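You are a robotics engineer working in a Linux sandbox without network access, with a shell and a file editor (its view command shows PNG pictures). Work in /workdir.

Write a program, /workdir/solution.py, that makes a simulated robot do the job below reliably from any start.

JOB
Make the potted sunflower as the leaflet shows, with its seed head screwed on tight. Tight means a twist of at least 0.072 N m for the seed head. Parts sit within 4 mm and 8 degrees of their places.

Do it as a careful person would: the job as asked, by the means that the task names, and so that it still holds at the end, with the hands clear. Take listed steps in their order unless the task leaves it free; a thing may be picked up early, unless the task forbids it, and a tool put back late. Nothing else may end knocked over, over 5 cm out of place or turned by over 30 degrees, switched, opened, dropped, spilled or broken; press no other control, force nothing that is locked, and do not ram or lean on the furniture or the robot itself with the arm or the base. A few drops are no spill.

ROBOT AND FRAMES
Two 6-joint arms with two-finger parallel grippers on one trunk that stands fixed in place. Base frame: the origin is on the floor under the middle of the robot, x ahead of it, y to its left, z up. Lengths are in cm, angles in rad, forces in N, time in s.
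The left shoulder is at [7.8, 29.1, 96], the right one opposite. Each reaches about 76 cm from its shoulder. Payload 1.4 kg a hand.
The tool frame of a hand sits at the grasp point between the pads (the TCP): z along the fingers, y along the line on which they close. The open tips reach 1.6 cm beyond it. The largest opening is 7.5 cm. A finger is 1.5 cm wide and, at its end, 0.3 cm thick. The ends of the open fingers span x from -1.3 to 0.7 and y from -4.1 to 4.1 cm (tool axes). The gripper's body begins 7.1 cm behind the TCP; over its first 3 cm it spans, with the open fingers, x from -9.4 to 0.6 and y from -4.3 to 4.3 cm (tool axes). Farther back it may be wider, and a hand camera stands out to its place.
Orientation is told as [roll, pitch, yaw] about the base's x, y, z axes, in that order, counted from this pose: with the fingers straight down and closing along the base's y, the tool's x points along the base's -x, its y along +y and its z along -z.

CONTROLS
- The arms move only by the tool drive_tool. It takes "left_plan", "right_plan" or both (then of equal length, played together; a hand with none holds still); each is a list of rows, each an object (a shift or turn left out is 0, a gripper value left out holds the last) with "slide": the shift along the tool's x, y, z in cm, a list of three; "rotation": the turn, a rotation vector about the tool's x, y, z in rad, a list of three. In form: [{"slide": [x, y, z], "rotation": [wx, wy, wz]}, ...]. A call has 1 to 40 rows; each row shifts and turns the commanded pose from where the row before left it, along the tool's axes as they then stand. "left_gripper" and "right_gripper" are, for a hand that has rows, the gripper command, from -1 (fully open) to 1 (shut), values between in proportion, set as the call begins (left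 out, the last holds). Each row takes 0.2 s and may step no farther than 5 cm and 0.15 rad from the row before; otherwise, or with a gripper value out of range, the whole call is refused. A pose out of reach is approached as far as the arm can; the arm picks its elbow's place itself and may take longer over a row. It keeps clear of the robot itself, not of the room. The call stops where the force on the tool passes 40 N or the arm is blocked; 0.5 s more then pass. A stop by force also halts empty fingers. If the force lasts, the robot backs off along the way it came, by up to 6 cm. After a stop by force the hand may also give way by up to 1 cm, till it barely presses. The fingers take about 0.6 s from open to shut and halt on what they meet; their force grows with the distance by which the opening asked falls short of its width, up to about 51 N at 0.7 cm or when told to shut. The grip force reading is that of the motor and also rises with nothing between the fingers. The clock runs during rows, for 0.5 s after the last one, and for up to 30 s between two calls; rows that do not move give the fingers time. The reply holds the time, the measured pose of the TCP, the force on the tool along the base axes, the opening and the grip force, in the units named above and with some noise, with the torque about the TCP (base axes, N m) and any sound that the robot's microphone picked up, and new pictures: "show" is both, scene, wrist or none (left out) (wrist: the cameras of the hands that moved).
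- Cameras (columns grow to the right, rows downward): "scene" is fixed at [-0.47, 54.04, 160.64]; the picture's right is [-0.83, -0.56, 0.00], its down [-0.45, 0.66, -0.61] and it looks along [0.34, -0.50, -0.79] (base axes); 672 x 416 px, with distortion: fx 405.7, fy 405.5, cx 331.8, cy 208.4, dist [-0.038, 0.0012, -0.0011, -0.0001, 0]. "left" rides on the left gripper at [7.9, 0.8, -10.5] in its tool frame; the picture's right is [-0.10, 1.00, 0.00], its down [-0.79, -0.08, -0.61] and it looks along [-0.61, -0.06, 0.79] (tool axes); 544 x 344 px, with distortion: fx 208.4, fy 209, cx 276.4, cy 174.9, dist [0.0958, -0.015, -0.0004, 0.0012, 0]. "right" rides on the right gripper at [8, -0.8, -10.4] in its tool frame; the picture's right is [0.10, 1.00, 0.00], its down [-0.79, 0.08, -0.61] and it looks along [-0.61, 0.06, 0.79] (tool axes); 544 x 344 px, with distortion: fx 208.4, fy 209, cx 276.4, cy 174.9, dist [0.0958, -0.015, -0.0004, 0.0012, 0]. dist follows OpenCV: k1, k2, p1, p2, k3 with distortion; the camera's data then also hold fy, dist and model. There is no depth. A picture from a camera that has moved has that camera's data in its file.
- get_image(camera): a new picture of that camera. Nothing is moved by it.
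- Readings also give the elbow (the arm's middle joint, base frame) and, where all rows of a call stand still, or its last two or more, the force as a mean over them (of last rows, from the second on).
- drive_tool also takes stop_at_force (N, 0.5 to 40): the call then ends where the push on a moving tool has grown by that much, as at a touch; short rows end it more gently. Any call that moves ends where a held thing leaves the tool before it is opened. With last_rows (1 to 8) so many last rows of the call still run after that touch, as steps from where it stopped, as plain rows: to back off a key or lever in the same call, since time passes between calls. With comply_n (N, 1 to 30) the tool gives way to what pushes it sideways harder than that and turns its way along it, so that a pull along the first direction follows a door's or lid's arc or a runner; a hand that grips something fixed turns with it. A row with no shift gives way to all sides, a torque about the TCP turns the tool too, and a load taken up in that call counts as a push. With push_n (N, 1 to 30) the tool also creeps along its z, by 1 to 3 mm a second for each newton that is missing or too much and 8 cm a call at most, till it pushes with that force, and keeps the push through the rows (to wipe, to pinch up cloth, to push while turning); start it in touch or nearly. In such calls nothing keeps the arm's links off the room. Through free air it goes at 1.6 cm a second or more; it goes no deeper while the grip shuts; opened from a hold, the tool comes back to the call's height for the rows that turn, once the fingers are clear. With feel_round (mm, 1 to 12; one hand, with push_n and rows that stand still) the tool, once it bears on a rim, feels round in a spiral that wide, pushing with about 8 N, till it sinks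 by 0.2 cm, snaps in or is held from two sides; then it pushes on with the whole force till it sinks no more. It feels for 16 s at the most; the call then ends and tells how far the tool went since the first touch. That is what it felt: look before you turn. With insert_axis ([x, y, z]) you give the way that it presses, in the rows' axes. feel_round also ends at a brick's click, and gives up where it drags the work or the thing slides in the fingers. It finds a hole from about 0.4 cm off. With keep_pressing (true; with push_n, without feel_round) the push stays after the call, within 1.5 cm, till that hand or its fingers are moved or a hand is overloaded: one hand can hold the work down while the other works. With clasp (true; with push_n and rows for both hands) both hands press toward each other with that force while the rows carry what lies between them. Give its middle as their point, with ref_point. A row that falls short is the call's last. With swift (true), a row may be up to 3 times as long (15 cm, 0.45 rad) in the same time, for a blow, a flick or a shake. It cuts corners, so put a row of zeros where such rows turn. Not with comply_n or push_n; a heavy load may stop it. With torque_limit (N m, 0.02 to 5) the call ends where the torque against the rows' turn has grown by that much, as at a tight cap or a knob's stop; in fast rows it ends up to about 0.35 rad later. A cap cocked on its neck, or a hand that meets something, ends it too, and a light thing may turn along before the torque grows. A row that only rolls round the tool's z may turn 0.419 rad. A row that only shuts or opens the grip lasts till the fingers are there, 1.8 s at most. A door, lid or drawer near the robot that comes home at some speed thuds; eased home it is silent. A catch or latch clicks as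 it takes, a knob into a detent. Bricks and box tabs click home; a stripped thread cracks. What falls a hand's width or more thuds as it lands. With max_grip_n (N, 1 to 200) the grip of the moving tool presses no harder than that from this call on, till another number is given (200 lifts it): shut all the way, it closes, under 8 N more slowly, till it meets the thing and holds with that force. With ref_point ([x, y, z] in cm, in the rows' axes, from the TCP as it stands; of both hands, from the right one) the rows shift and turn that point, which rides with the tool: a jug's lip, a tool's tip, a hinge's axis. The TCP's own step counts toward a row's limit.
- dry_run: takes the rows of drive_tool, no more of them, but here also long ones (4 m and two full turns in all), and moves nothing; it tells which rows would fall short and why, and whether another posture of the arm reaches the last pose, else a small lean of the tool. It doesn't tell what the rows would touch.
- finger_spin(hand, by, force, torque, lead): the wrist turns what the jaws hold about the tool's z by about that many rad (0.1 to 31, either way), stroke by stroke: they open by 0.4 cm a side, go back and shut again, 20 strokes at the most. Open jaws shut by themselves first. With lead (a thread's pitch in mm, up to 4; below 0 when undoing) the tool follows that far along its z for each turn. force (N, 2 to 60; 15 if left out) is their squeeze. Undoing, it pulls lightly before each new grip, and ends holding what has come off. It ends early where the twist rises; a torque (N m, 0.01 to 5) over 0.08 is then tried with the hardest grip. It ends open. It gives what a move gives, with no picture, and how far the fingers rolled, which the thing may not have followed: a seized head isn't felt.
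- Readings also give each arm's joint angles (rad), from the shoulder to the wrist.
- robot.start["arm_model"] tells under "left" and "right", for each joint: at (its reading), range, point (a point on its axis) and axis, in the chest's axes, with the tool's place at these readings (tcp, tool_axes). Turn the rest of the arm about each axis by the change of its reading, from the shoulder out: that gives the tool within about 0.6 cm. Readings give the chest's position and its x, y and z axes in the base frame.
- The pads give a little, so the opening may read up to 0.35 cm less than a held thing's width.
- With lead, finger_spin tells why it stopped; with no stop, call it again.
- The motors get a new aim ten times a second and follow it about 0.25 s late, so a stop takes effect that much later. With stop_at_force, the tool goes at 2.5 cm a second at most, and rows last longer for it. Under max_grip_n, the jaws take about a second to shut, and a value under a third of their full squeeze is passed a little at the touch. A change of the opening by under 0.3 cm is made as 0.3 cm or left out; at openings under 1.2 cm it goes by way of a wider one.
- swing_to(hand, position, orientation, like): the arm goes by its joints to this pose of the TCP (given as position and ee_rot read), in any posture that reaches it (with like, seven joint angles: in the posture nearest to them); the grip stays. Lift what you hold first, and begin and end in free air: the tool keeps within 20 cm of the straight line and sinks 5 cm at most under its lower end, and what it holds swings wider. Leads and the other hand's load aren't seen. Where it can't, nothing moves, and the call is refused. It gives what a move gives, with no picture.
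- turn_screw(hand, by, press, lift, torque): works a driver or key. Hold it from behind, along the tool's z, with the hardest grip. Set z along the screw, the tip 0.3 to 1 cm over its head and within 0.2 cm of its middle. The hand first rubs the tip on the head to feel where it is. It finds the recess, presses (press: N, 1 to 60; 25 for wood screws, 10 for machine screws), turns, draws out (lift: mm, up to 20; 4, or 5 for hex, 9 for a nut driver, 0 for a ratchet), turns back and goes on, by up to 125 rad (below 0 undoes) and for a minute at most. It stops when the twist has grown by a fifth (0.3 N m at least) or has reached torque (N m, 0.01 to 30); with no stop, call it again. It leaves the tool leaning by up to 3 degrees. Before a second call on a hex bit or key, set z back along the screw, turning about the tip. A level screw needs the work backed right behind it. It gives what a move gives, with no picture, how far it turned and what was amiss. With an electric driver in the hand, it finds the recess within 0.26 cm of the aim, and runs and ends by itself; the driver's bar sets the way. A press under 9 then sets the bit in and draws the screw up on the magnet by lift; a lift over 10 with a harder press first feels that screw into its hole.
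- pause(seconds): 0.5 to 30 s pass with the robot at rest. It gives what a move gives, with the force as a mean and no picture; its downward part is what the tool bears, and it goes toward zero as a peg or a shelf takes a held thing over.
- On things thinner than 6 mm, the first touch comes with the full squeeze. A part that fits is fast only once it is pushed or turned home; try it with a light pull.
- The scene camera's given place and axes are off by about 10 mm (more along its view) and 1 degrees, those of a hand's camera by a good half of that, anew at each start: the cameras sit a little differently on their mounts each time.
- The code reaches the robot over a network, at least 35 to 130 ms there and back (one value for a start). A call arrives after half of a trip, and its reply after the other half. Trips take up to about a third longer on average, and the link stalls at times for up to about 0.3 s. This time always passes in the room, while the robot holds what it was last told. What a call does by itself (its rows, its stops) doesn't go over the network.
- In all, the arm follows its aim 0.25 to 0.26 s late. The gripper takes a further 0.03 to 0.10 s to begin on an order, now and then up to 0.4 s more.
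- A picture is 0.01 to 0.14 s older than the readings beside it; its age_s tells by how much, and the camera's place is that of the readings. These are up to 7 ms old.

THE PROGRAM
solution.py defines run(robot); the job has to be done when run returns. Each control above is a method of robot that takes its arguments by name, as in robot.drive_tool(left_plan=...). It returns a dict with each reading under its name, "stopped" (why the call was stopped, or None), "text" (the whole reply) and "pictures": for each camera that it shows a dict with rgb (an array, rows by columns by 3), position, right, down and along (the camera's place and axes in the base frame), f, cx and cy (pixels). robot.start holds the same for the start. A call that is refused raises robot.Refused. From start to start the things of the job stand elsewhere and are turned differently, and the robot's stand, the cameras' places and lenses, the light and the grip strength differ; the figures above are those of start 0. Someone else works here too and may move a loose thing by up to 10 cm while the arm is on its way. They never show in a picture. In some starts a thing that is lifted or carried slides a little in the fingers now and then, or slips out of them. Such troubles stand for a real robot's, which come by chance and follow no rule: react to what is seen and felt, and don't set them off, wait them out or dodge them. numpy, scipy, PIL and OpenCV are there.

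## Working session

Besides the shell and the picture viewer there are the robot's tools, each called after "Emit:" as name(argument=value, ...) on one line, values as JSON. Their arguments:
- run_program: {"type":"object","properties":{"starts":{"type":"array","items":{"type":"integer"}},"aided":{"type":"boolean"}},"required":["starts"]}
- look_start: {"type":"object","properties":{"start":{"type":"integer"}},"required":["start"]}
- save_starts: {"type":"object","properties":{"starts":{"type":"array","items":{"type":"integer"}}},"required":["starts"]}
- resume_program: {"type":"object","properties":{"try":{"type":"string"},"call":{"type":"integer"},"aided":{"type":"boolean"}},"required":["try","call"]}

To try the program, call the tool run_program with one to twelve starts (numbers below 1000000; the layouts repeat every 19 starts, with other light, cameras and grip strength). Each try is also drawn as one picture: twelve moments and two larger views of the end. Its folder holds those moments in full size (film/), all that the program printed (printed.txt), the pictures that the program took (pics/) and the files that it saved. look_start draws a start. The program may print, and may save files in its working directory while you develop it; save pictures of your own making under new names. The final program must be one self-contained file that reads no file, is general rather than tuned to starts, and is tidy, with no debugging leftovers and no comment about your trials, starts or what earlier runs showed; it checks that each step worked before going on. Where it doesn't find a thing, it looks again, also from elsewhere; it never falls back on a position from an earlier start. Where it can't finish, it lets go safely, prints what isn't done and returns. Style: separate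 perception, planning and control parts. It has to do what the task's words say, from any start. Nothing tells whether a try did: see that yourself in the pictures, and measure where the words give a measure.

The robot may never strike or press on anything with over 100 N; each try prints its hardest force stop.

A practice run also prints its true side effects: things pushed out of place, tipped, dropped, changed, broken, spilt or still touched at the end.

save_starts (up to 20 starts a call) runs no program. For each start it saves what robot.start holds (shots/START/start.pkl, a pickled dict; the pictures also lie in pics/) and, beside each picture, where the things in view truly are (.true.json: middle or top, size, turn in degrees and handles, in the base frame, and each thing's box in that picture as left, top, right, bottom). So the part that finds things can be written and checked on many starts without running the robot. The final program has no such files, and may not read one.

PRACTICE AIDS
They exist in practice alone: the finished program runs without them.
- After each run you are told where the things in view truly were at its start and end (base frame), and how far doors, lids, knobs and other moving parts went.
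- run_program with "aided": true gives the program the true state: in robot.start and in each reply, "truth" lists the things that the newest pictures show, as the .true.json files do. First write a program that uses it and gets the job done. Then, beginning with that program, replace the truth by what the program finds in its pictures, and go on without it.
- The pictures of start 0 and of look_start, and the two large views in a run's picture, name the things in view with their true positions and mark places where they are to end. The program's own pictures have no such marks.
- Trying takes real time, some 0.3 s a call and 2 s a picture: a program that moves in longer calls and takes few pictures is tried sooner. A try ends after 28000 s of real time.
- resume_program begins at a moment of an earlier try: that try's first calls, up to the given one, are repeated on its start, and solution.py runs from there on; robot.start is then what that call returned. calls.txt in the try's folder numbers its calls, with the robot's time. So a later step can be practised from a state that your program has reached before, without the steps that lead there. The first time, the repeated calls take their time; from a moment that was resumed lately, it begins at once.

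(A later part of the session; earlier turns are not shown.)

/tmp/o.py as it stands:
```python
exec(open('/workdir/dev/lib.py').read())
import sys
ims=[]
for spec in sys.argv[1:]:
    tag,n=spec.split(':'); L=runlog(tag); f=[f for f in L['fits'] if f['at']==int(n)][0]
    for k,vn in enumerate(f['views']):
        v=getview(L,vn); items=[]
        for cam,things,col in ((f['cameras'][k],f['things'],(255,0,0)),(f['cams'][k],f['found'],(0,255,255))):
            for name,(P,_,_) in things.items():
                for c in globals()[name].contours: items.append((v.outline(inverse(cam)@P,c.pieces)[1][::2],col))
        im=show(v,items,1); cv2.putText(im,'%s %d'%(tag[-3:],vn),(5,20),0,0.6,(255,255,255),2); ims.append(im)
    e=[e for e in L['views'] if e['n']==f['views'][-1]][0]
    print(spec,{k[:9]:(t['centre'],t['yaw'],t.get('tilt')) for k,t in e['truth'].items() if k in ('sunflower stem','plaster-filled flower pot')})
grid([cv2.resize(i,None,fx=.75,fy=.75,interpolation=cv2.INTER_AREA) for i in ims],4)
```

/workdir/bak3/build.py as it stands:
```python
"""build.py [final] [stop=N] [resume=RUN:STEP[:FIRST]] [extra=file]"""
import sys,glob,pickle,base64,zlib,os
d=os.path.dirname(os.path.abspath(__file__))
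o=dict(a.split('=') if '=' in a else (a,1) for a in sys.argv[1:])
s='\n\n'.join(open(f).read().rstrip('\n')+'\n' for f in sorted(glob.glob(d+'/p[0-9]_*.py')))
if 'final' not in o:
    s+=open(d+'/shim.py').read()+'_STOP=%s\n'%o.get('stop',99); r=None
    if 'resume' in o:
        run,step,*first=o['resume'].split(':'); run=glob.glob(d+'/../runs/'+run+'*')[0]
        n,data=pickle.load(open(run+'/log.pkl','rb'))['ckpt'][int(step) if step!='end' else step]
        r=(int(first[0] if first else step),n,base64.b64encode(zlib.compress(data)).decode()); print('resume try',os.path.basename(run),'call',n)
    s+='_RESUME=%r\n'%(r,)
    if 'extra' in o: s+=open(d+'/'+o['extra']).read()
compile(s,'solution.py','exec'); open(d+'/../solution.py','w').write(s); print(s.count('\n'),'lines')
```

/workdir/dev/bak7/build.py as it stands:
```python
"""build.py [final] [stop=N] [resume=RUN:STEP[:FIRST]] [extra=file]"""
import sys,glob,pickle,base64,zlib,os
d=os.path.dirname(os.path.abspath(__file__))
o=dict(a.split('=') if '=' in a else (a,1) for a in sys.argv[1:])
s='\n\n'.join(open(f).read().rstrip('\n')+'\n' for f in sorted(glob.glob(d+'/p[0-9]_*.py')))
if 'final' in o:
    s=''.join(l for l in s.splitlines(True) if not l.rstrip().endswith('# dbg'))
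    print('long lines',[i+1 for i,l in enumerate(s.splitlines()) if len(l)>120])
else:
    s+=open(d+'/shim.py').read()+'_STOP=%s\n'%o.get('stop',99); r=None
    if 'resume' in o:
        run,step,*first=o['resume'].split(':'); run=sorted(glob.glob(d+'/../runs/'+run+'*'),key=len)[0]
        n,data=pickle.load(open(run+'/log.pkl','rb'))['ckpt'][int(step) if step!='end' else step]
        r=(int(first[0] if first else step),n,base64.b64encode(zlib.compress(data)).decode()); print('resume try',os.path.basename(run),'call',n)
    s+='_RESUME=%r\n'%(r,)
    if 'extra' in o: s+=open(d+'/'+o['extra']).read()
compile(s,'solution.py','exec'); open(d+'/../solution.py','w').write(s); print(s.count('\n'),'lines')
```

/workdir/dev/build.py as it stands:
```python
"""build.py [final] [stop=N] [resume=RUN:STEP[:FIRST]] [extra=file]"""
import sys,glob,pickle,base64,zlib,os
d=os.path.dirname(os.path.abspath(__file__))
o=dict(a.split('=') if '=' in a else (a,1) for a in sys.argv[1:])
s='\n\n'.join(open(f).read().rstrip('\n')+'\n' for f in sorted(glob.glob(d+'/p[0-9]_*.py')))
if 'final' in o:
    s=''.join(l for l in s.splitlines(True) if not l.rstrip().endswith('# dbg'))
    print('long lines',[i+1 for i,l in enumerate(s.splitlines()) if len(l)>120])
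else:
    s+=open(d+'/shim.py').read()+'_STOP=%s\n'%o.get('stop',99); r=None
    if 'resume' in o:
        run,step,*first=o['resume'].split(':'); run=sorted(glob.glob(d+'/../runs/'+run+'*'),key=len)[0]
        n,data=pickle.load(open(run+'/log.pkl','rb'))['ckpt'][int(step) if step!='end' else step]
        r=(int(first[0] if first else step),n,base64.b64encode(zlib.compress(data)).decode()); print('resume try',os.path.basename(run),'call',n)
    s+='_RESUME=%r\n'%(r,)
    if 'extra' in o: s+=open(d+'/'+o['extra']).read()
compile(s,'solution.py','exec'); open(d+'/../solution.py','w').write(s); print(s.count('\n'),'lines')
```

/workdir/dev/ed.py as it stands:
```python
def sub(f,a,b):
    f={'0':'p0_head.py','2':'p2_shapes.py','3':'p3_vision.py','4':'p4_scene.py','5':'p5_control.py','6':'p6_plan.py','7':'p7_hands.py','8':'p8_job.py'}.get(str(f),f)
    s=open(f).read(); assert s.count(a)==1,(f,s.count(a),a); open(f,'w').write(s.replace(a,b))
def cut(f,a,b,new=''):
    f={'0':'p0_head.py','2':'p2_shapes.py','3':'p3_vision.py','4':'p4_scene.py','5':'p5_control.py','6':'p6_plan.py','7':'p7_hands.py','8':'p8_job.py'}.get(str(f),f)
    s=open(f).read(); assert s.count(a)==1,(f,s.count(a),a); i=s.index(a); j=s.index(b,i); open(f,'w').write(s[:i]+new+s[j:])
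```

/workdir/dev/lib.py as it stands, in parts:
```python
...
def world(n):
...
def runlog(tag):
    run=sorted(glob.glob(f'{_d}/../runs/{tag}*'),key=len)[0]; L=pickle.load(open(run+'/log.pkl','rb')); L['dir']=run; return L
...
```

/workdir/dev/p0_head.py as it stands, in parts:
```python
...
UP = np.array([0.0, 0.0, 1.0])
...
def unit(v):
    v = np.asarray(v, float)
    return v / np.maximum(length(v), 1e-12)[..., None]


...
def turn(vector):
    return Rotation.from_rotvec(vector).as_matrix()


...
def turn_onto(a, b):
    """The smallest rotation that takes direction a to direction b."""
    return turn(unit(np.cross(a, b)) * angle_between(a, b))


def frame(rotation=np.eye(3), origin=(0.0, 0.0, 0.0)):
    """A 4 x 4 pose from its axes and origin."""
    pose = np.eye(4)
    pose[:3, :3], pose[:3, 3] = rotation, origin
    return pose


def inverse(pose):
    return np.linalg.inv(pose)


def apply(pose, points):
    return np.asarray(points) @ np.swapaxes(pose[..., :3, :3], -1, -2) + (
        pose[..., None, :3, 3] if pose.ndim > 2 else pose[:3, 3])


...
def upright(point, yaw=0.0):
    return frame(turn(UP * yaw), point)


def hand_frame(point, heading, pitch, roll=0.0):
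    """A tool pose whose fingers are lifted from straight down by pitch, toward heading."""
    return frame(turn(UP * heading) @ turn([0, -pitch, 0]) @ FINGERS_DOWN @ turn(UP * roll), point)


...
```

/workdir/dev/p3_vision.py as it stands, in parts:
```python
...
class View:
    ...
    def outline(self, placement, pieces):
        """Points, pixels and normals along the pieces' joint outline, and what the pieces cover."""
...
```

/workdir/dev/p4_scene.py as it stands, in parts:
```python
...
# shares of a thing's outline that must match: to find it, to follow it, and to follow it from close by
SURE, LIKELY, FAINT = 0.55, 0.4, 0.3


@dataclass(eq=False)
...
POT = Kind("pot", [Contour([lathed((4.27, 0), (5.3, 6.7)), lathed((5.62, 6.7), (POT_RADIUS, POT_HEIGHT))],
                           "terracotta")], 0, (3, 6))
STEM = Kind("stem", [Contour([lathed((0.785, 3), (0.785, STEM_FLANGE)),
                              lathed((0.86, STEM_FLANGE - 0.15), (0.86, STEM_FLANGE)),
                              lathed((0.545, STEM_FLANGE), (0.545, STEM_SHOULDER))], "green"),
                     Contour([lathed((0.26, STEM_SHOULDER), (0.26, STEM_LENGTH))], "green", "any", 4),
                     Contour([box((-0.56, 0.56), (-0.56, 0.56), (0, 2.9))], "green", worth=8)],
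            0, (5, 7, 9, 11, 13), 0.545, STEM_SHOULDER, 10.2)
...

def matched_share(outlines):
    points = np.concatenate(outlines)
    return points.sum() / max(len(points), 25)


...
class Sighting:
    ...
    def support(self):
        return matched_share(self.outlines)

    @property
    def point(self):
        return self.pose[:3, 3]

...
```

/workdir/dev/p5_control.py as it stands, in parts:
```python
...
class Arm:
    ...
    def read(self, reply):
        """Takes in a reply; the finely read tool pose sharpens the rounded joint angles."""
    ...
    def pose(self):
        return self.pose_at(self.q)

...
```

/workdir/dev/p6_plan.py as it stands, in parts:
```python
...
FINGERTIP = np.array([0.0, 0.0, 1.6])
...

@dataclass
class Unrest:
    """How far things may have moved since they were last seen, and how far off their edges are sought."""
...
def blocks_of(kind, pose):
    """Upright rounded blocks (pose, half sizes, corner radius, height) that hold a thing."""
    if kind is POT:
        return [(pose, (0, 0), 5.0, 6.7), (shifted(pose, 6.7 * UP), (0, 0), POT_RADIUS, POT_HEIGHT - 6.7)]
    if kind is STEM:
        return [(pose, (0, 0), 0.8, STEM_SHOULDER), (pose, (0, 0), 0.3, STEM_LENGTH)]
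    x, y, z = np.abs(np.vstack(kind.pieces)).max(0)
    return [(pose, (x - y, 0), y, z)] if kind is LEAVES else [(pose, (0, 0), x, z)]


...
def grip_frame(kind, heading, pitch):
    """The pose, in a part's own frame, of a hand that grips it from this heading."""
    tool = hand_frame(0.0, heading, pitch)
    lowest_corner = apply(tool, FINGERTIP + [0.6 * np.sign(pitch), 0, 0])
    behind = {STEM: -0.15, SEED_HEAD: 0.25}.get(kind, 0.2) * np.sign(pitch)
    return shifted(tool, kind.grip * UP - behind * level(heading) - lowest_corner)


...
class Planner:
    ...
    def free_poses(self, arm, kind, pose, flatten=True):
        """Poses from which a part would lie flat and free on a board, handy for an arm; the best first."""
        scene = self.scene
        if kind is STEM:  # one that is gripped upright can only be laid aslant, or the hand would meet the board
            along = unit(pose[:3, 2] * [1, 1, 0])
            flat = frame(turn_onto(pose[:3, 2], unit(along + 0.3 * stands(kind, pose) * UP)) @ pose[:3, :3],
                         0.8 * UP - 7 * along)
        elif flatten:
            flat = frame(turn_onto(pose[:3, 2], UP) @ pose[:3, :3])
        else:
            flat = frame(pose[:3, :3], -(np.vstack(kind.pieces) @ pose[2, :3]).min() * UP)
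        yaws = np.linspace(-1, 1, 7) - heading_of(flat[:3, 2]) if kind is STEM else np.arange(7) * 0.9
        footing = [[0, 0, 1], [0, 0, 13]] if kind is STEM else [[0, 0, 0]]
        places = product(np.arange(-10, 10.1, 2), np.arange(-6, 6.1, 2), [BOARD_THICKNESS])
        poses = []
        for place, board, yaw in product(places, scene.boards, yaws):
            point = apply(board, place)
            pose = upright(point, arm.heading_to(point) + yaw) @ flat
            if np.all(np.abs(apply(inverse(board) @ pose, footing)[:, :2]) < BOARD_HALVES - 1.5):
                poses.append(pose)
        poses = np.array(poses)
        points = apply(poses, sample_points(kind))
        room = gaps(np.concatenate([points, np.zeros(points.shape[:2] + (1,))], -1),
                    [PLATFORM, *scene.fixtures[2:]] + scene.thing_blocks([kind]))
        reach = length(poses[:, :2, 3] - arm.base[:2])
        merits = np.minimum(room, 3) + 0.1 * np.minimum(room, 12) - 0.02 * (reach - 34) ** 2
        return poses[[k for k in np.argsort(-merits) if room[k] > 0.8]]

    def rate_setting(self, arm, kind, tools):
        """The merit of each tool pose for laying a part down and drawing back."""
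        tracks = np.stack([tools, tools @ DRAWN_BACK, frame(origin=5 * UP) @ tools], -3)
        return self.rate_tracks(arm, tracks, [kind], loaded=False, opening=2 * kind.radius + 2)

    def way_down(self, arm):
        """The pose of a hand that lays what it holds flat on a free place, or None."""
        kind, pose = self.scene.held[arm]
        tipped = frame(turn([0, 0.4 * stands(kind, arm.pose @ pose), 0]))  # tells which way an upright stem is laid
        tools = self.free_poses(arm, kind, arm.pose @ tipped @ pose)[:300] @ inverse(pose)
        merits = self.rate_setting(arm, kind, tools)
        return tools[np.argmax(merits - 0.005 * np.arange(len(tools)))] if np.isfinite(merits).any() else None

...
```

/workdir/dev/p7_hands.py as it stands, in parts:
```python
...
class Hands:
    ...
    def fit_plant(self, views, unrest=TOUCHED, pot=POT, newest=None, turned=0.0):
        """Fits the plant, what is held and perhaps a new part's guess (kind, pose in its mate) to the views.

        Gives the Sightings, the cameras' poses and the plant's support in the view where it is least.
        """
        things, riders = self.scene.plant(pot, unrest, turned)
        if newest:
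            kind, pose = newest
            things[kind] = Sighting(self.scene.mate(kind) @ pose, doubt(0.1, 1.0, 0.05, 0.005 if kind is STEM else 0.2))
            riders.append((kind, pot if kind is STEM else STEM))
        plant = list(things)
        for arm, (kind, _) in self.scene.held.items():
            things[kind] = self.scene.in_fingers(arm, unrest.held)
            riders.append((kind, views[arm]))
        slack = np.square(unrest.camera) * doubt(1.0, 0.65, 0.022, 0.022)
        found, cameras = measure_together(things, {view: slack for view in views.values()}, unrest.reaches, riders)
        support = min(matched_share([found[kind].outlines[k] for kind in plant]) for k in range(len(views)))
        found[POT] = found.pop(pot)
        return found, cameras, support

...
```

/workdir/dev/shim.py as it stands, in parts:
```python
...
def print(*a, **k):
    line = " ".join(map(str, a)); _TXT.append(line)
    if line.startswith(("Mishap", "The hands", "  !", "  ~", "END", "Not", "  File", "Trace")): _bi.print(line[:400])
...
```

Emit:
run_program(starts=[302,303,305,308,309,310], aided=true)

```text
start 302: the program ran to its end; ended at 1325 s after 687 calls; force stops 0; side effects: none; picture: runs/046_start302/film.png
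truly, at the start (base frame, cm): plaster-filled flower pot middle [61.9, 6.1, 79.4], turned 27.0 degrees; sunflower stem middle [52.6, -31.6, 85.6], turned -86.0 degrees; leaf pair middle [39.9, -31.3, 76.9], turned -102.0 degrees; calyx middle [37.8, 32.7, 76.2], turned 50.0 degrees; large petal ring middle [51.7, 38.1, 76.7], turned -164.0 degrees; small petal ring middle [53.3, -20.3, 76.6], turned 89.0 degrees; seed head middle [55.1, 22.7, 76.7], turned -17.0 degrees; petal board middle [47.7, 29.6, 75.7], turned -93.0 degrees; stem board middle [47.5, -23.0, 76.7], turned -86.0 degrees; glue gun plug middle [35.8, -50.0, 60.0], turned -90.0 degrees; green floral tape roll middle [66.0, 44.5, 75.6], turned -90.0 degrees
truly, at the end (base frame, cm): plaster-filled flower pot middle [41.9, 0.2, 79.4], turned 28.0 degrees; sunflower stem middle [45.6, -8.7, 81.7], turned -53.0 degrees; leaf pair middle [39.9, -31.4, 76.9], turned -102.0 degrees; calyx middle [37.8, 32.7, 76.2], turned 50.0 degrees; large petal ring middle [51.7, 38.1, 76.7], turned -164.0 degrees; small petal ring middle [53.3, -20.3, 76.6], turned 89.0 degrees; seed head middle [55.1, 22.7, 76.7], turned -17.0 degrees; petal board middle [47.7, 29.6, 75.7], turned -93.0 degrees; stem board middle [47.5, -23.0, 76.7], turned -86.0 degrees
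  ! TEST DROP stem 50 3 [ 51.6  -29.5   80.16]
Mishap: a part slipped out of the right hand.
Mishap: the plant, or what is held, is not where it should be.
Mishap: the plant, or what is held, is not where it should be.
Mishap: the plant, or what is held, is not where it should be.
Mishap: the stem is not where it was.
Mishap: the stem is not where it was.
Mishap: neither hand can take the stem to its seat.
Mishap: the stem is not where it was.
Mishap: the stem is not where it was.
Mishap: the stem is not where it was.
END <run_path>.Trouble: it kept going wrong with the stem ['olution.py", line 2257, in run', 'ion.py", line 2150, in persist']
END ['step 0 done: call 22 clock [26.8] cpu 9'] []

start 303: the program ran to its end; ended at 430 s after 338 calls; force stops 0; side effects: none; picture: runs/046_start303/film.png
truly, at the start (base frame, cm): plaster-filled flower pot middle [49.2, 1.8, 79.4], turned 170.0 degrees; sunflower stem middle [43.7, -33.1, 85.6], turned -82.0 degrees; leaf pair middle [32.4, -36.6, 76.9], turned -48.0 degrees; calyx middle [31.3, 10.5, 76.0], turned 29.0 degrees; large petal ring middle [35.1, 40.0, 76.4], turned 107.0 degrees; small petal ring middle [47.5, -15.3, 76.3], turned -68.0 degrees; seed head middle [31.6, 22.6, 76.7], turned 24.0 degrees; petal board middle [37.3, 25.4, 75.7], turned -91.0 degrees; stem board middle [38.0, -24.9, 76.7], turned -82.0 degrees; green floral tape roll middle [56.0, 39.5, 75.6], turned -90.0 degrees; glue gun plug middle [25.8, -55.0, 60.0], turned -90.0 degrees
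truly, at the end (base frame, cm): plaster-filled flower pot middle [40.6, -0.1, 79.4], turned 170.0 degrees; sunflower stem middle [40.6, -0.1, 90.4], turned 84.0 degrees; leaf pair middle [32.4, -36.6, 76.9], turned -48.0 degrees; calyx middle [31.3, 10.5, 76.0], turned 29.0 degrees; large petal ring middle [35.1, 40.0, 76.4], turned 107.0 degrees; small petal ring middle [47.5, -15.3, 76.3], turned -68.0 degrees; seed head middle [31.6, 22.6, 76.7], turned 24.0 degrees; stem board middle [38.0, -24.9, 76.7], turned -82.0 degrees; petal board middle [37.3, 25.4, 75.7], turned -91.0 degrees; green floral tape roll middle [56.0, 39.5, 75.6], turned -90.0 degrees; spare glue stick middle [52.5, 52.0, 75.3], turned -86.0 degrees
  ! TEST DROP stem 50 1 [ 43.68 -32.6   80.89]
Mishap: a part slipped out of the right hand.
END ['step 1 done: call 338 clock [430.4] cpu 20'] []

start 305: the program ran to its end; ended at 390 s after 266 calls; force stops 0; side effects: none; picture: runs/046_start305/film.png
truly, at the start (base frame, cm): plaster-filled flower pot middle [55.5, 7.5, 79.4], turned 14.0 degrees; leaf pair middle [39.2, -27.3, 76.7], turned -59.0 degrees; calyx middle [37.2, 34.0, 76.2], turned 30.0 degrees; large petal ring middle [50.3, 32.1, 76.7], turned 103.0 degrees; small petal ring middle [53.9, -18.3, 76.6], turned 0.0 degrees; seed head middle [37.2, 18.7, 76.6], turned -43.0 degrees; petal board middle [47.3, 30.4, 75.7], turned -90.0 degrees; glue gun plug middle [35.8, -50.0, 60.0], turned -90.0 degrees; stem board middle [49.1, -16.3, 76.7], turned -87.0 degrees
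truly, at the end (base frame, cm): plaster-filled flower pot middle [43.0, 4.4, 79.4], turned 16.0 degrees; sunflower stem middle [43.0, 4.4, 90.4], turned 102.0 degrees; leaf pair middle [39.2, -27.3, 76.7], turned -59.0 degrees; calyx middle [37.2, 34.0, 76.2], turned 30.0 degrees; large petal ring middle [50.3, 32.1, 76.7], turned 103.0 degrees; small petal ring middle [54.7, -18.6, 76.6], turned -9.0 degrees; seed head middle [37.2, 18.7, 76.6], turned -43.0 degrees; petal board middle [47.3, 30.4, 75.7], turned -90.0 degrees; stem board middle [49.1, -16.3, 76.7], turned -87.0 degrees
  ! TEST DROP stem 50 4 [ 52.28 -21.02  80.51]
Mishap: a part slipped out of the right hand.
END ['step 1 done: call 266 clock [390.4] cpu 15'] []

start 308: the program ran to its end; ended at 835 s after 430 calls; force stops 0; side effects: none; picture: runs/046_start308/film.png
truly, at the start (base frame, cm): plaster-filled flower pot middle [38.2, 4.3, 79.4], turned -103.0 degrees; sunflower stem middle [40.5, -28.5, 85.6], turned -88.0 degrees; leaf pair middle [22.4, -10.5, 76.1], turned 99.0 degrees; calyx middle [40.0, 18.4, 76.4], turned -16.0 degrees; large petal ring middle [37.0, 42.7, 76.6], turned 92.0 degrees; small petal ring middle [36.3, -19.3, 76.6], turned 11.0 degrees; seed head middle [23.9, 36.0, 76.5], turned 95.0 degrees; stem board middle [35.7, -19.6, 76.7], turned -88.0 degrees; tan rubber band middle [60.1, -45.1, 75.1]; white stamen bunch middle [64.9, -42.7, 75.7], turned -90.0 degrees; green pipe cleaner middle [72.6, -33.2, 75.3]; green stem wire middle [63.9, -48.1, 75.1], turned -90.0 degrees; small lilac petal middle [69.5, -36.2, 76.3], turned -90.0 degrees; petal board middle [34.6, 31.0, 75.7], turned -89.0 degrees; large lilac petal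 middle [71.2, -45.7, 76.6], turned -91.0 degrees; lilac offcut middle [75.8, -31.5, 75.5], turned -90.0 degrees
truly, at the end (base frame, cm): plaster-filled flower pot middle [35.2, 1.5, 79.4], turned -98.0 degrees; sunflower stem middle [54.2, 0.8, 75.8], turned -163.0 degrees; leaf pair middle [22.4, -10.5, 76.1], turned 99.0 degrees; calyx middle [40.0, 18.4, 76.4], turned -16.0 degrees; large petal ring middle [37.0, 42.7, 76.6], turned 92.0 degrees; small petal ring middle [36.3, -19.3, 76.6], turned 11.0 degrees; seed head middle [23.9, 36.0, 76.5], turned 95.0 degrees; petal board middle [34.6, 31.0, 75.7], turned -89.0 degrees; stem board middle [35.7, -19.6, 76.7], turned -88.0 degrees; green floral tape roll middle [51.0, 44.5, 75.6], turned -90.0 degrees; spare glue stick middle [47.5, 57.0, 75.3], turned -86.0 degrees; pliers middle [54.8, 54.8, 75.8], turned -80.0 degrees; tan rubber band middle [60.1, -45.1, 75.1]
truly, parts that move: glue gun trigger turns from 0 (shut) to 22 (open) degrees: -0 at the start, -0 to -0 on the way, -0 at the end; glue gun switch turns from -12 (shut) to 12 (open) degrees: 12 at the start, 12 to 12 on the way, 12 at the end
  ! TEST DROP stem 42 3 [ 40.87 -26.68  81.3 ]
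Mishap: a part slipped out of the right hand.
Mishap: the fingers could not be brought round the stem.
Mishap: the plant, or what is held, is not where it should be.
Mishap: the plant, or what is held, is not where it should be.
Mishap: the plant, or what is held, is not where it should be.
  ~ 323 heard: thud
Mishap: the stem is not where it was.
Mishap: the stem is nowhere to be seen.
END RuntimeError: lost ['olution.py", line 2257, in run', 'ion.py", line 2143, in persist', 'ion.py", line 2296, in _stock2']
END ['step 0 done: call 23 clock [29.1] cpu 9'] []

start 309: the program ran to its end; ended at 425 s after 305 calls; force stops 0; side effects: none; picture: runs/046_start309/film.png
truly, at the start (base frame, cm): plaster-filled flower pot middle [43.0, -4.0, 79.4], turned 20.0 degrees; sunflower stem middle [38.0, -39.6, 85.6], turned -83.0 degrees; leaf pair middle [30.0, -30.2, 76.9], turned 178.0 degrees; calyx middle [24.4, 19.4, 76.4], turned -32.0 degrees; large petal ring middle [37.3, 28.3, 76.7], turned 175.0 degrees; small petal ring middle [23.1, -21.0, 76.6], turned 107.0 degrees; seed head middle [26.1, 5.7, 76.4], turned -126.0 degrees; petal board middle [33.3, 20.5, 75.7], turned -90.0 degrees; stem board middle [32.4, -31.2, 76.7], turned -83.0 degrees; green floral tape roll middle [51.0, 34.5, 75.6], turned -90.0 degrees; sunflower leaflet middle [63.6, -4.9, 87.0], turned -86.0 degrees; spare glue stick middle [47.5, 47.0, 75.3], turned -86.0 degrees
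truly, at the end (base frame, cm): plaster-filled flower pot middle [39.5, -2.0, 79.4], turned 20.0 degrees; sunflower stem middle [39.6, -2.1, 90.4], turned 110.0 degrees; leaf pair middle [29.8, -30.5, 76.9], turned -176.0 degrees; calyx middle [24.4, 19.4, 76.4], turned -32.0 degrees; large petal ring middle [37.3, 28.3, 76.7], turned 175.0 degrees; small petal ring middle [23.1, -21.0, 76.6], turned 107.0 degrees; seed head middle [26.1, 5.7, 76.4], turned -126.0 degrees; stem board middle [32.4, -31.2, 76.7], turned -83.0 degrees; petal board middle [33.3, 20.5, 75.7], turned -90.0 degrees; green floral tape roll middle [51.0, 34.5, 75.6], turned -90.0 degrees; pliers middle [54.8, 44.8, 75.8], turned -80.0 degrees
  ! TEST DROP stem 79 4 [ 38.06 -36.87  80.89]
Mishap: a part slipped out of the right hand.
END ['step 1 done: call 305 clock [425.0] cpu 14'] []

start 310: the program ran to its end; ended at 361 s after 270 calls; force stops 0; side effects: none; picture: runs/046_start310/film.png
truly, at the start (base frame, cm): plaster-filled flower pot middle [47.5, 1.5, 79.4], turned -90.0 degrees; sunflower stem middle [49.2, -29.8, 85.6], turned -81.0 degrees; leaf pair middle [38.4, -34.3, 76.9], turned 58.0 degrees; calyx middle [41.9, 17.8, 76.4], turned 16.0 degrees; large petal ring middle [36.9, 39.6, 76.7], turned 144.0 degrees; small petal ring middle [43.1, -10.6, 76.6], turned 174.0 degrees; seed head middle [32.4, 2.9, 75.9], turned -114.0 degrees; petal board middle [39.7, 30.9, 75.7], turned -90.0 degrees; stem board middle [43.3, -21.6, 76.7], turned -81.0 degrees; glue gun plug middle [25.8, -55.0, 60.0], turned -90.0 degrees; green floral tape roll middle [56.0, 39.5, 75.6], turned -90.0 degrees
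truly, at the end (base frame, cm): plaster-filled flower pot middle [47.5, 1.5, 79.4], turned -90.0 degrees; sunflower stem middle [47.5, 1.5, 90.4], turned -87.0 degrees; leaf pair middle [38.4, -34.3, 76.9], turned 57.0 degrees; calyx middle [41.9, 17.8, 76.4], turned 16.0 degrees; large petal ring middle [36.9, 39.6, 76.7], turned 144.0 degrees; small petal ring middle [43.1, -10.6, 76.6], turned 174.0 degrees; seed head middle [32.4, 2.9, 75.9], turned -114.0 degrees; petal board middle [39.7, 30.9, 75.7], turned -90.0 degrees; stem board middle [43.3, -21.6, 76.7], turned -81.0 degrees; green floral tape roll middle [56.0, 39.5, 75.6], turned -90.0 degrees; spare glue stick middle [52.5, 52.0, 75.3], turned -86.0 degrees
  ! TEST DROP stem 41 1 [ 48.35 -29.67  80.44]
Mishap: a part slipped out of the right hand.
END ['step 1 done: call 270 clock [361.2] cpu 15'] []
```

```bash
cd /workdir/dev; for s in 302 308; do echo == $s; grep -v "^search\|^fingers\|^line" ../runs/046_start$s/out.txt | sed -n '/TEST DROP/,$p' | cut -c1-110 | head -64; done
```

```text
== 302
  ! TEST DROP stem 50 3 [ 51.6  -29.5   80.16]
Mishap: a part slipped out of the right hand.
aside stem right -inf -0.30311199333483296 [ 40.19 -16.6   76.6 ] [ 0.71 -0.71 -0.  ]
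  pick 4 [-0.03 -0.04  0.02] [-1.4  0.3  2.2]
  corner [-0.25 -0.04  4.57] 1.61
take stem right 5.5 1.4
  pick 3 [ 0.1  -0.05  0.  ] [-0.4 -0.2  0.3]
  corner [-0.17  0.01  3.37] 1.58
  pick 2 [-0.04 -0.45  0.37] [-1.8  2.3 -0.3]
  corner [-0.31  0.06 10.5 ] 0.98
dip 2.500000000000001 [ 0.03 -0.09  2.57] [-3.5  3.7  5.2]
dip 2.500000000000001 [ 0.03 -0.06  2.65] [-2.2  1.9  4.9]
dip 2.500000000000001 [-0.01 -0.13  2.75] [-1.4  2.7  5.4]
dip 2.500000000000001 [0.1  0.   2.68] [-3.   2.2  5.4]
dip 2.500000000000001 [0.11 0.1  2.63] [-3.7  2.   4.8]
dip 2.500000000000001 [ 0.04 -0.13  2.66] [-2.6  2.1  4.8]
dip 2.500000000000001 [-0.03 -0.1   2.8 ] [-2.5  1.4  5.5]
dip 2.500000000000001 [-0.01 -0.07  2.4 ] [-2.8  2.4  5.3]
dip 2.500000000000001 [-0.    0.02  2.73] [-3.9  2.8  6.3]
dip 2.500000000000001 [0.03 0.02 2.34] [-1.5  1.8  3.1]
  wide 418 0.34 0.32
Mishap: the plant, or what is held, is not where it should be.
dip 2.500000000000001 [ 0.06 -0.09  2.64] [-2.7  2.2  3.8]
  wide 462 0.0 0.03
Mishap: the plant, or what is held, is not where it should be.
  wide 479 0.36 0.36
Mishap: the plant, or what is held, is not where it should be.
take stem left 5.8 0.8
Mishap: the stem is not where it was.
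aside stem left -inf -2.2525984398867984 [39.03 25.11 76.6 ] [ 0.85 -0.52 -0.  ]
Mishap: the stem is not where it was.
Mishap: neither hand can take the stem to its seat.
aside stem left -inf -2.332485148072929 [39.03 25.11 76.6 ] [ 0.85 -0.52  0.  ]
Mishap: the stem is not where it was.
aside stem left -inf -2.2744937622532135 [39.03 25.11 76.6 ] [ 0.85 -0.52  0.  ]
Mishap: the stem is not where it was.
aside stem left -inf -2.2297306623209985 [39.03 25.11 76.6 ] [ 0.85 -0.52  0.  ]
Mishap: the stem is not where it was.
Traceback (most recent call last):
  File "solution.py", line 2257, in run
    t = _time.process_time(); step()
                              ~~~~^^
  File "solution.py", line 2150, in persist
    raise Trouble(f"it kept going wrong with the {kind.name}")
<run_path>.Trouble: it kept going wrong with the stem

END <run_path>.Trouble: it kept going wrong with the stem ['olution.py", line 2257, in run', 'ion.py", line 21
== 308
  ! TEST DROP stem 42 3 [ 40.87 -26.68  81.3 ]
Mishap: a part slipped out of the right hand.
aside stem right -inf 0.9925334005898809 [ 30.65 -32.33  76.6 ] [ 0.73  0.68 -0.  ]
  pick 3 [0.05 0.45 0.46] [-1.9 -1.9  8.1]
  corner [-0.05 -0.1   5.16] 1.57
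take stem right 5.0 1.4
Mishap: the fingers could not be brought round the stem.
take stem right 5.5 1.4
  pick 3 [0.04 0.2  0.48] [0.5 1.2 4.2]
  corner [0.33 0.01 3.23] 1.57
  pick 2 [-0.09 -0.23 -0.14] [-2.6  1.3  0. ]
  corner [-0.41 -0.01 10.16] 0.96
dip 2.500000000000001 [-0.01  0.02  2.64] [-1.4  2.4  5.9]
dip 2.500000000000001 [0.02 0.05 2.68] [-2.3  0.9  5. ]
dip 2.500000000000001 [ 0.01 -0.02  2.59] [-2.5  2.1  6.2]
dip 2.500000000000001 [0.02 0.   2.84] [-2.4  2.5  5.1]
dip 2.500000000000001 [ 0.03 -0.05  2.22] [-2.8  2.2  3.6]
stem 0.0 [ 0.09 -0.08  2.13] [ 0.   -0.02] [-1.3  0.6  3.9]
stem 0.0 [ 0.11 -0.07  2.02] [ 0.02 -0.04] [-2.3  2.4  4.7]
  wide 275 0.16 0.16
Mishap: the plant, or what is held, is not where it should be.
  wide 292 0.0 0.0
Mishap: the plant, or what is held, is not where it should be.
  wide 309 0.0 0.0
Mishap: the plant, or what is held, is not where it should be.
  ~ 323 heard: thud
pinch [(array([ 2.9, 12.6,  0.3]), array([37.82,  6.04, 77.9 ])), (array([ 2.7, -6.4, -0.4]), array([37.96, -2
pull to [34.99  1.68 75.  ]
take stem right 5.7 0.8
Mishap: the stem is not where it was.
Mishap: the stem is nowhere to be seen.
Traceback (most recent call last):
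  File "solution.py", line 2293, in _stock2
    try: return _persist_stock(self,kind)
                ~~~~~~~~~~~~~~^^^^^^^^^^^
  File "solution.py", line 1917, in take_stock
    raise Trouble(f"the {kind.name} is nowhere to be seen")
<run_path>.Trouble: the stem is nowhere to be seen

During handling of the above exception, another exception occurred:

Traceback (most recent call last):
  File "solution.py", line 2257, in run
    t = _time.process_time(); step()
                              ~~~~^^
  File "solution.py", line 2143, in persist
    self.take_stock(kind)
    ~~~~~~~~~~~~~~~^^^^^^
  File "solution.py", line 2296, in _stock2
    if _LOST[0]>=2: raise RuntimeError('lost')
                    ^^^^^^^^^^^^^^^^^^^^^^^^^^
RuntimeError: lost

END RuntimeError: lost ['olution.py", line 2257, in run', 'ion.py", line 2143, in persist', 'ion.py", line 229
```

```bash
cd /workdir/dev; python3 - <<'E'
exec(open('/workdir/dev/lib.py').read())
for tag in ('046_start302','046_start308','046_start310'):
    L=runlog(tag); V={v['n']:v for v in L['views']}; last=-99; print(tag)
    for f in L['fits']:
        if len(f['views'])==2 and 'STEM' in f['found'] and 'POT_HOLE' in f['found'] or len(f['views'])==2 and f['at'] in (418,462,479,275,292,309):
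            v=V[f['views'][0]]
            if not v['held'] or f['at']-last<22 and 'POT_HOLE' in f['found']: continue
            last=f['at']; (a,(k,P)),=v['held'].items(); G=inverse(P)
            print(f['at'],a,'pitch %.2f'%np.arccos(-G[2,2]),'tipz %.2f'%apply(G,FINGERTIP)[2],f['per'])
E
python3 /tmp/o.py 046_start302:418 046_start302:479 046_start308:275 046_start308:292
```

```text
046_start302
146 left pitch 0.86 tipz 10.96 {'POT_HOLE': [(35, 44), (154, 170)], 'STEM': [(95, 111), (50, 60)]}
170 left pitch 0.86 tipz 10.96 {'POT_HOLE': [(49, 54), (150, 168)], 'STEM': [(91, 116), (59, 69)]}
195 left pitch 0.89 tipz 10.95 {'POT_HOLE': [(41, 56), (152, 168)], 'STEM': [(95, 118), (55, 68)]}
220 left pitch 0.88 tipz 10.96 {'POT_HOLE': [(47, 54), (144, 169)], 'STEM': [(94, 117), (55, 67)]}
250 left pitch 0.90 tipz 10.97 {'POT_HOLE': [(41, 46), (147, 167)], 'STEM': [(97, 120), (52, 65)]}
275 left pitch 0.94 tipz 10.99 {'POT_HOLE': [(39, 44), (148, 166)], 'STEM': [(94, 121), (52, 67)]}
303 left pitch 0.97 tipz 11.00 {'POT_HOLE': [(32, 34), (171, 202)], 'STEM': [(105, 123), (56, 70)]}
327 left pitch 1.00 tipz 10.92 {'POT_HOLE': [(35, 37), (155, 193)], 'STEM': [(91, 122), (58, 72)]}
351 left pitch 0.99 tipz 10.89 {'POT_HOLE': [(46, 48), (148, 189)], 'STEM': [(92, 120), (60, 75)]}
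378 left pitch 1.01 tipz 11.09 {'POT_HOLE': [(32, 34), (157, 190)], 'STEM': [(107, 126), (63, 76)]}
402 left pitch 1.04 tipz 11.19 {'POT_HOLE': [(22, 25), (152, 190)], 'STEM': [(109, 128), (58, 72)]}
435 left pitch 1.04 tipz 10.92 {'POT_HOLE': [(26, 28), (156, 185)], 'STEM': [(89, 122), (44, 70)]}
459 left pitch 1.10 tipz 10.88 {'POT_HOLE': [(18, 21), (149, 190)], 'STEM': [(95, 125), (50, 74)]}
046_start308
167 left pitch 0.77 tipz 10.58 {'POT_HOLE': [(51, 52), (144, 171)], 'STEM': [(92, 110), (35, 46)]}
192 left pitch 0.85 tipz 10.58 {'POT_HOLE': [(63, 69), (144, 169)], 'STEM': [(92, 116), (47, 64)]}
216 left pitch 0.90 tipz 10.67 {'POT_HOLE': [(49, 49), (148, 169)], 'STEM': [(94, 118), (40, 63)]}
238 left pitch 0.96 tipz 10.82 {'POT_HOLE': [(28, 28), (134, 168)], 'STEM': [(105, 123), (42, 59)]}
275 left pitch 1.20 tipz 11.06 {'POT': [(4, 8), (119, 145)], 'STEM': [(88, 121), (46, 65)]}
275 left pitch 1.20 tipz 11.06 {'POT': [(4, 7), (120, 144)], 'STEM': [(88, 120), (48, 66)]}
309 left pitch 1.20 tipz 11.06 {'POT_HOLE': [(0, 0), (173, 205)], 'STEM': [(76, 129), (37, 47)]}
046_start310
102 left pitch 0.74 tipz 10.45 {'POT_HOLE': [(77, 84), (146, 168)], 'STEM': [(92, 98), (48, 55)]}
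128 left pitch 0.75 tipz 10.48 {'POT_HOLE': [(102, 114), (140, 169)], 'STEM': [(90, 99), (56, 67)]}
150 left pitch 0.76 tipz 10.47 {'POT_HOLE': [(103, 114), (139, 169)], 'STEM': [(86, 99), (50, 66)]}
173 left pitch 0.77 tipz 10.47 {'POT_HOLE': [(93, 102), (147, 170)], 'STEM': [(90, 100), (55, 66)]}
195 left pitch 0.77 tipz 10.45 {'POT_HOLE': [(103, 114), (141, 170)], 'STEM': [(86, 100), (53, 65)]}
217 left pitch 0.77 tipz 10.48 {'POT_HOLE': [(90, 102), (147, 171)], 'STEM': [(92, 100), (56, 66)]}
246 left pitch 0.77 tipz 10.47 {'POT_HOLE': [(88, 98), (145, 170)], 'STEM': [(92, 101), (57, 67)]}
046_start302:418 {'plaster-f': ([41.9, 0.2, 79.4], 28.0, 0), 'sunflower': ([41.8, 0.2, 94.6], 106.0, 1)}
046_start302:479 {'plaster-f': ([41.9, 0.2, 79.4], 28.0, 0), 'sunflower': ([42.0, 0.3, 93.9], 104.0, 1)}
046_start308:275 {'plaster-f': ([38.2, 4.3, 79.4], -102.0, 0), 'sunflower': ([38.3, 3.9, 92.2], -96.0, 2)}
046_start308:292 {'plaster-f': ([38.2, 4.6, 79.4], -99.0, 0), 'sunflower': ([38.2, 4.6, 94.8], -82.0, 7)}
```

View /workdir/v/a.png

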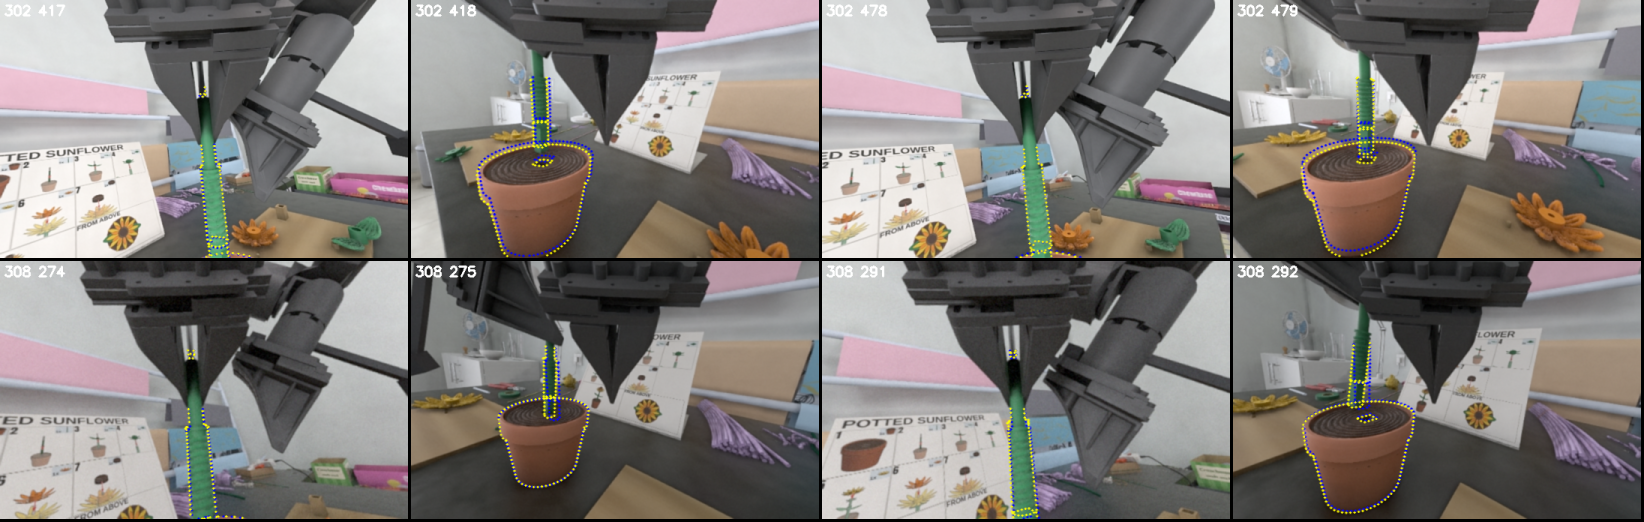

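```bash
cd /workdir/dev; cat > /tmp/e53.py <<'E'
import sys; sys.path.insert(0,'/workdir/dev')
from ed import *
cut(6,'''        if kind is STEM:  # one that is gripped upright''','''        elif flatten:''','''        if kind is STEM:
            along, slope = unit(pose[:3, 2] * [1, 1, 0]), 0.0 if flatten else max(pose[2, 2], 0.0)
            flat = frame(turn_onto(pose[:3, 2], unit(along + slope * UP)) @ pose[:3, :3], 0.8 * UP - 7 * along)
''')
cut(6,'''        tipped = frame(turn([0, 0.4 * stands''','''        merits = self.rate_setting(arm, kind, tools)''','''        aslant = hand_frame(0.0, 0.0, -0.35) @ pose  # a hand that leaned back farther would meet the board
        steep = kind is STEM and aslant[2, 2] > 0
        tools = self.free_poses(arm, kind, aslant if steep else arm.pose @ pose, not steep)[:300] @ inverse(pose)
''')
sub(6,'''"""The pose of a hand that lays what it holds flat on a free place, or None."""''','''"""The pose of a hand that lays what it holds on a free place, as flat as it can, or None."""''')
sub(7,'''        Gives the Sightings, the cameras' poses and the plant's support in the view where it is least.
''','''        Gives the Sightings, the cameras' poses and the plant's least support in any view that should show it.
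''')
sub(7,'''        support = min(matched_share([found[kind].outlines[k] for kind in plant]) for k in range(len(views)))
''','''        outlines = [np.concatenate([found[kind].outlines[k] for kind in plant]) for k in range(len(views))]
        support = min((outline.mean() for outline in outlines if len(outline) >= FEW_POINTS), default=0.0)
''')
cut(4,'''def matched_share(outlines):''','''@dataclass
class Sighting''')
sub(4,'''        return matched_share(self.outlines)
''','''        points = np.concatenate(self.outlines)
        return points.sum() / max(len(points), FEW_POINTS)
''')
sub(4,'''SURE, LIKELY, FAINT = 0.55, 0.4, 0.3
''','''SURE, LIKELY, FAINT = 0.55, 0.4, 0.3
FEW_POINTS = 25  # an outline of fewer points tells little
''')
E
python3 /tmp/e53.py; grep -n matched_share p*.py
cat > /tmp/wd.py <<'E'
exec(open('/workdir/dev/lib.py').read())
for p in (0.75,0.9,1.2,1.4):
  out=[]
  for n in range(0,19,2):
    b,sc,pl=world(n); sc.seen[POT].pose=upright([36,sc.seen[POT].point[1],75]); del sc.seen[STEM]
    for arm in b.arms:
        grip=grip_frame(STEM,0.0,p); sc.held={arm:(STEM,inverse(grip))}; arm.opening=1.0
        P=pl.way_down(arm); out.append(None if P is None else round(float((P@sc.held[arm][1])[2,2]),2)); arm.opening=0
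  print(p,out)
E
python3 /tmp/wd.py; python3 build.py extra=x_drop4.py
```

```text
0.75 [0.41, 0.41, 0.41, 0.41, 0.41, 0.41, 0.41, 0.41, 0.41, 0.41, 0.41, 0.41, 0.41, 0.41, None, None, 0.41, 0.41, 0.41, 0.41]
0.9 [0.3, 0.3, 0.3, 0.3, 0.3, 0.3, 0.3, 0.3, 0.3, 0.3, 0.3, 0.3, 0.3, 0.3, None, None, 0.3, 0.3, 0.3, 0.3]
1.2 [0.02, 0.02, 0.02, 0.02, 0.02, 0.02, 0.02, 0.02, 0.02, 0.02, 0.02, 0.02, 0.02, 0.02, 0.02, None, 0.02, 0.02, 0.02, 0.02]
1.4 [0.0, 0.0, 0.0, -0.0, 0.0, 0.0, 0.0, 0.0, 0.0, 0.0, 0.0, 0.0, 0.0, 0.0, -0.0, 0.0, -0.0, 0.0, 0.0, -0.0]
2297 lines
```

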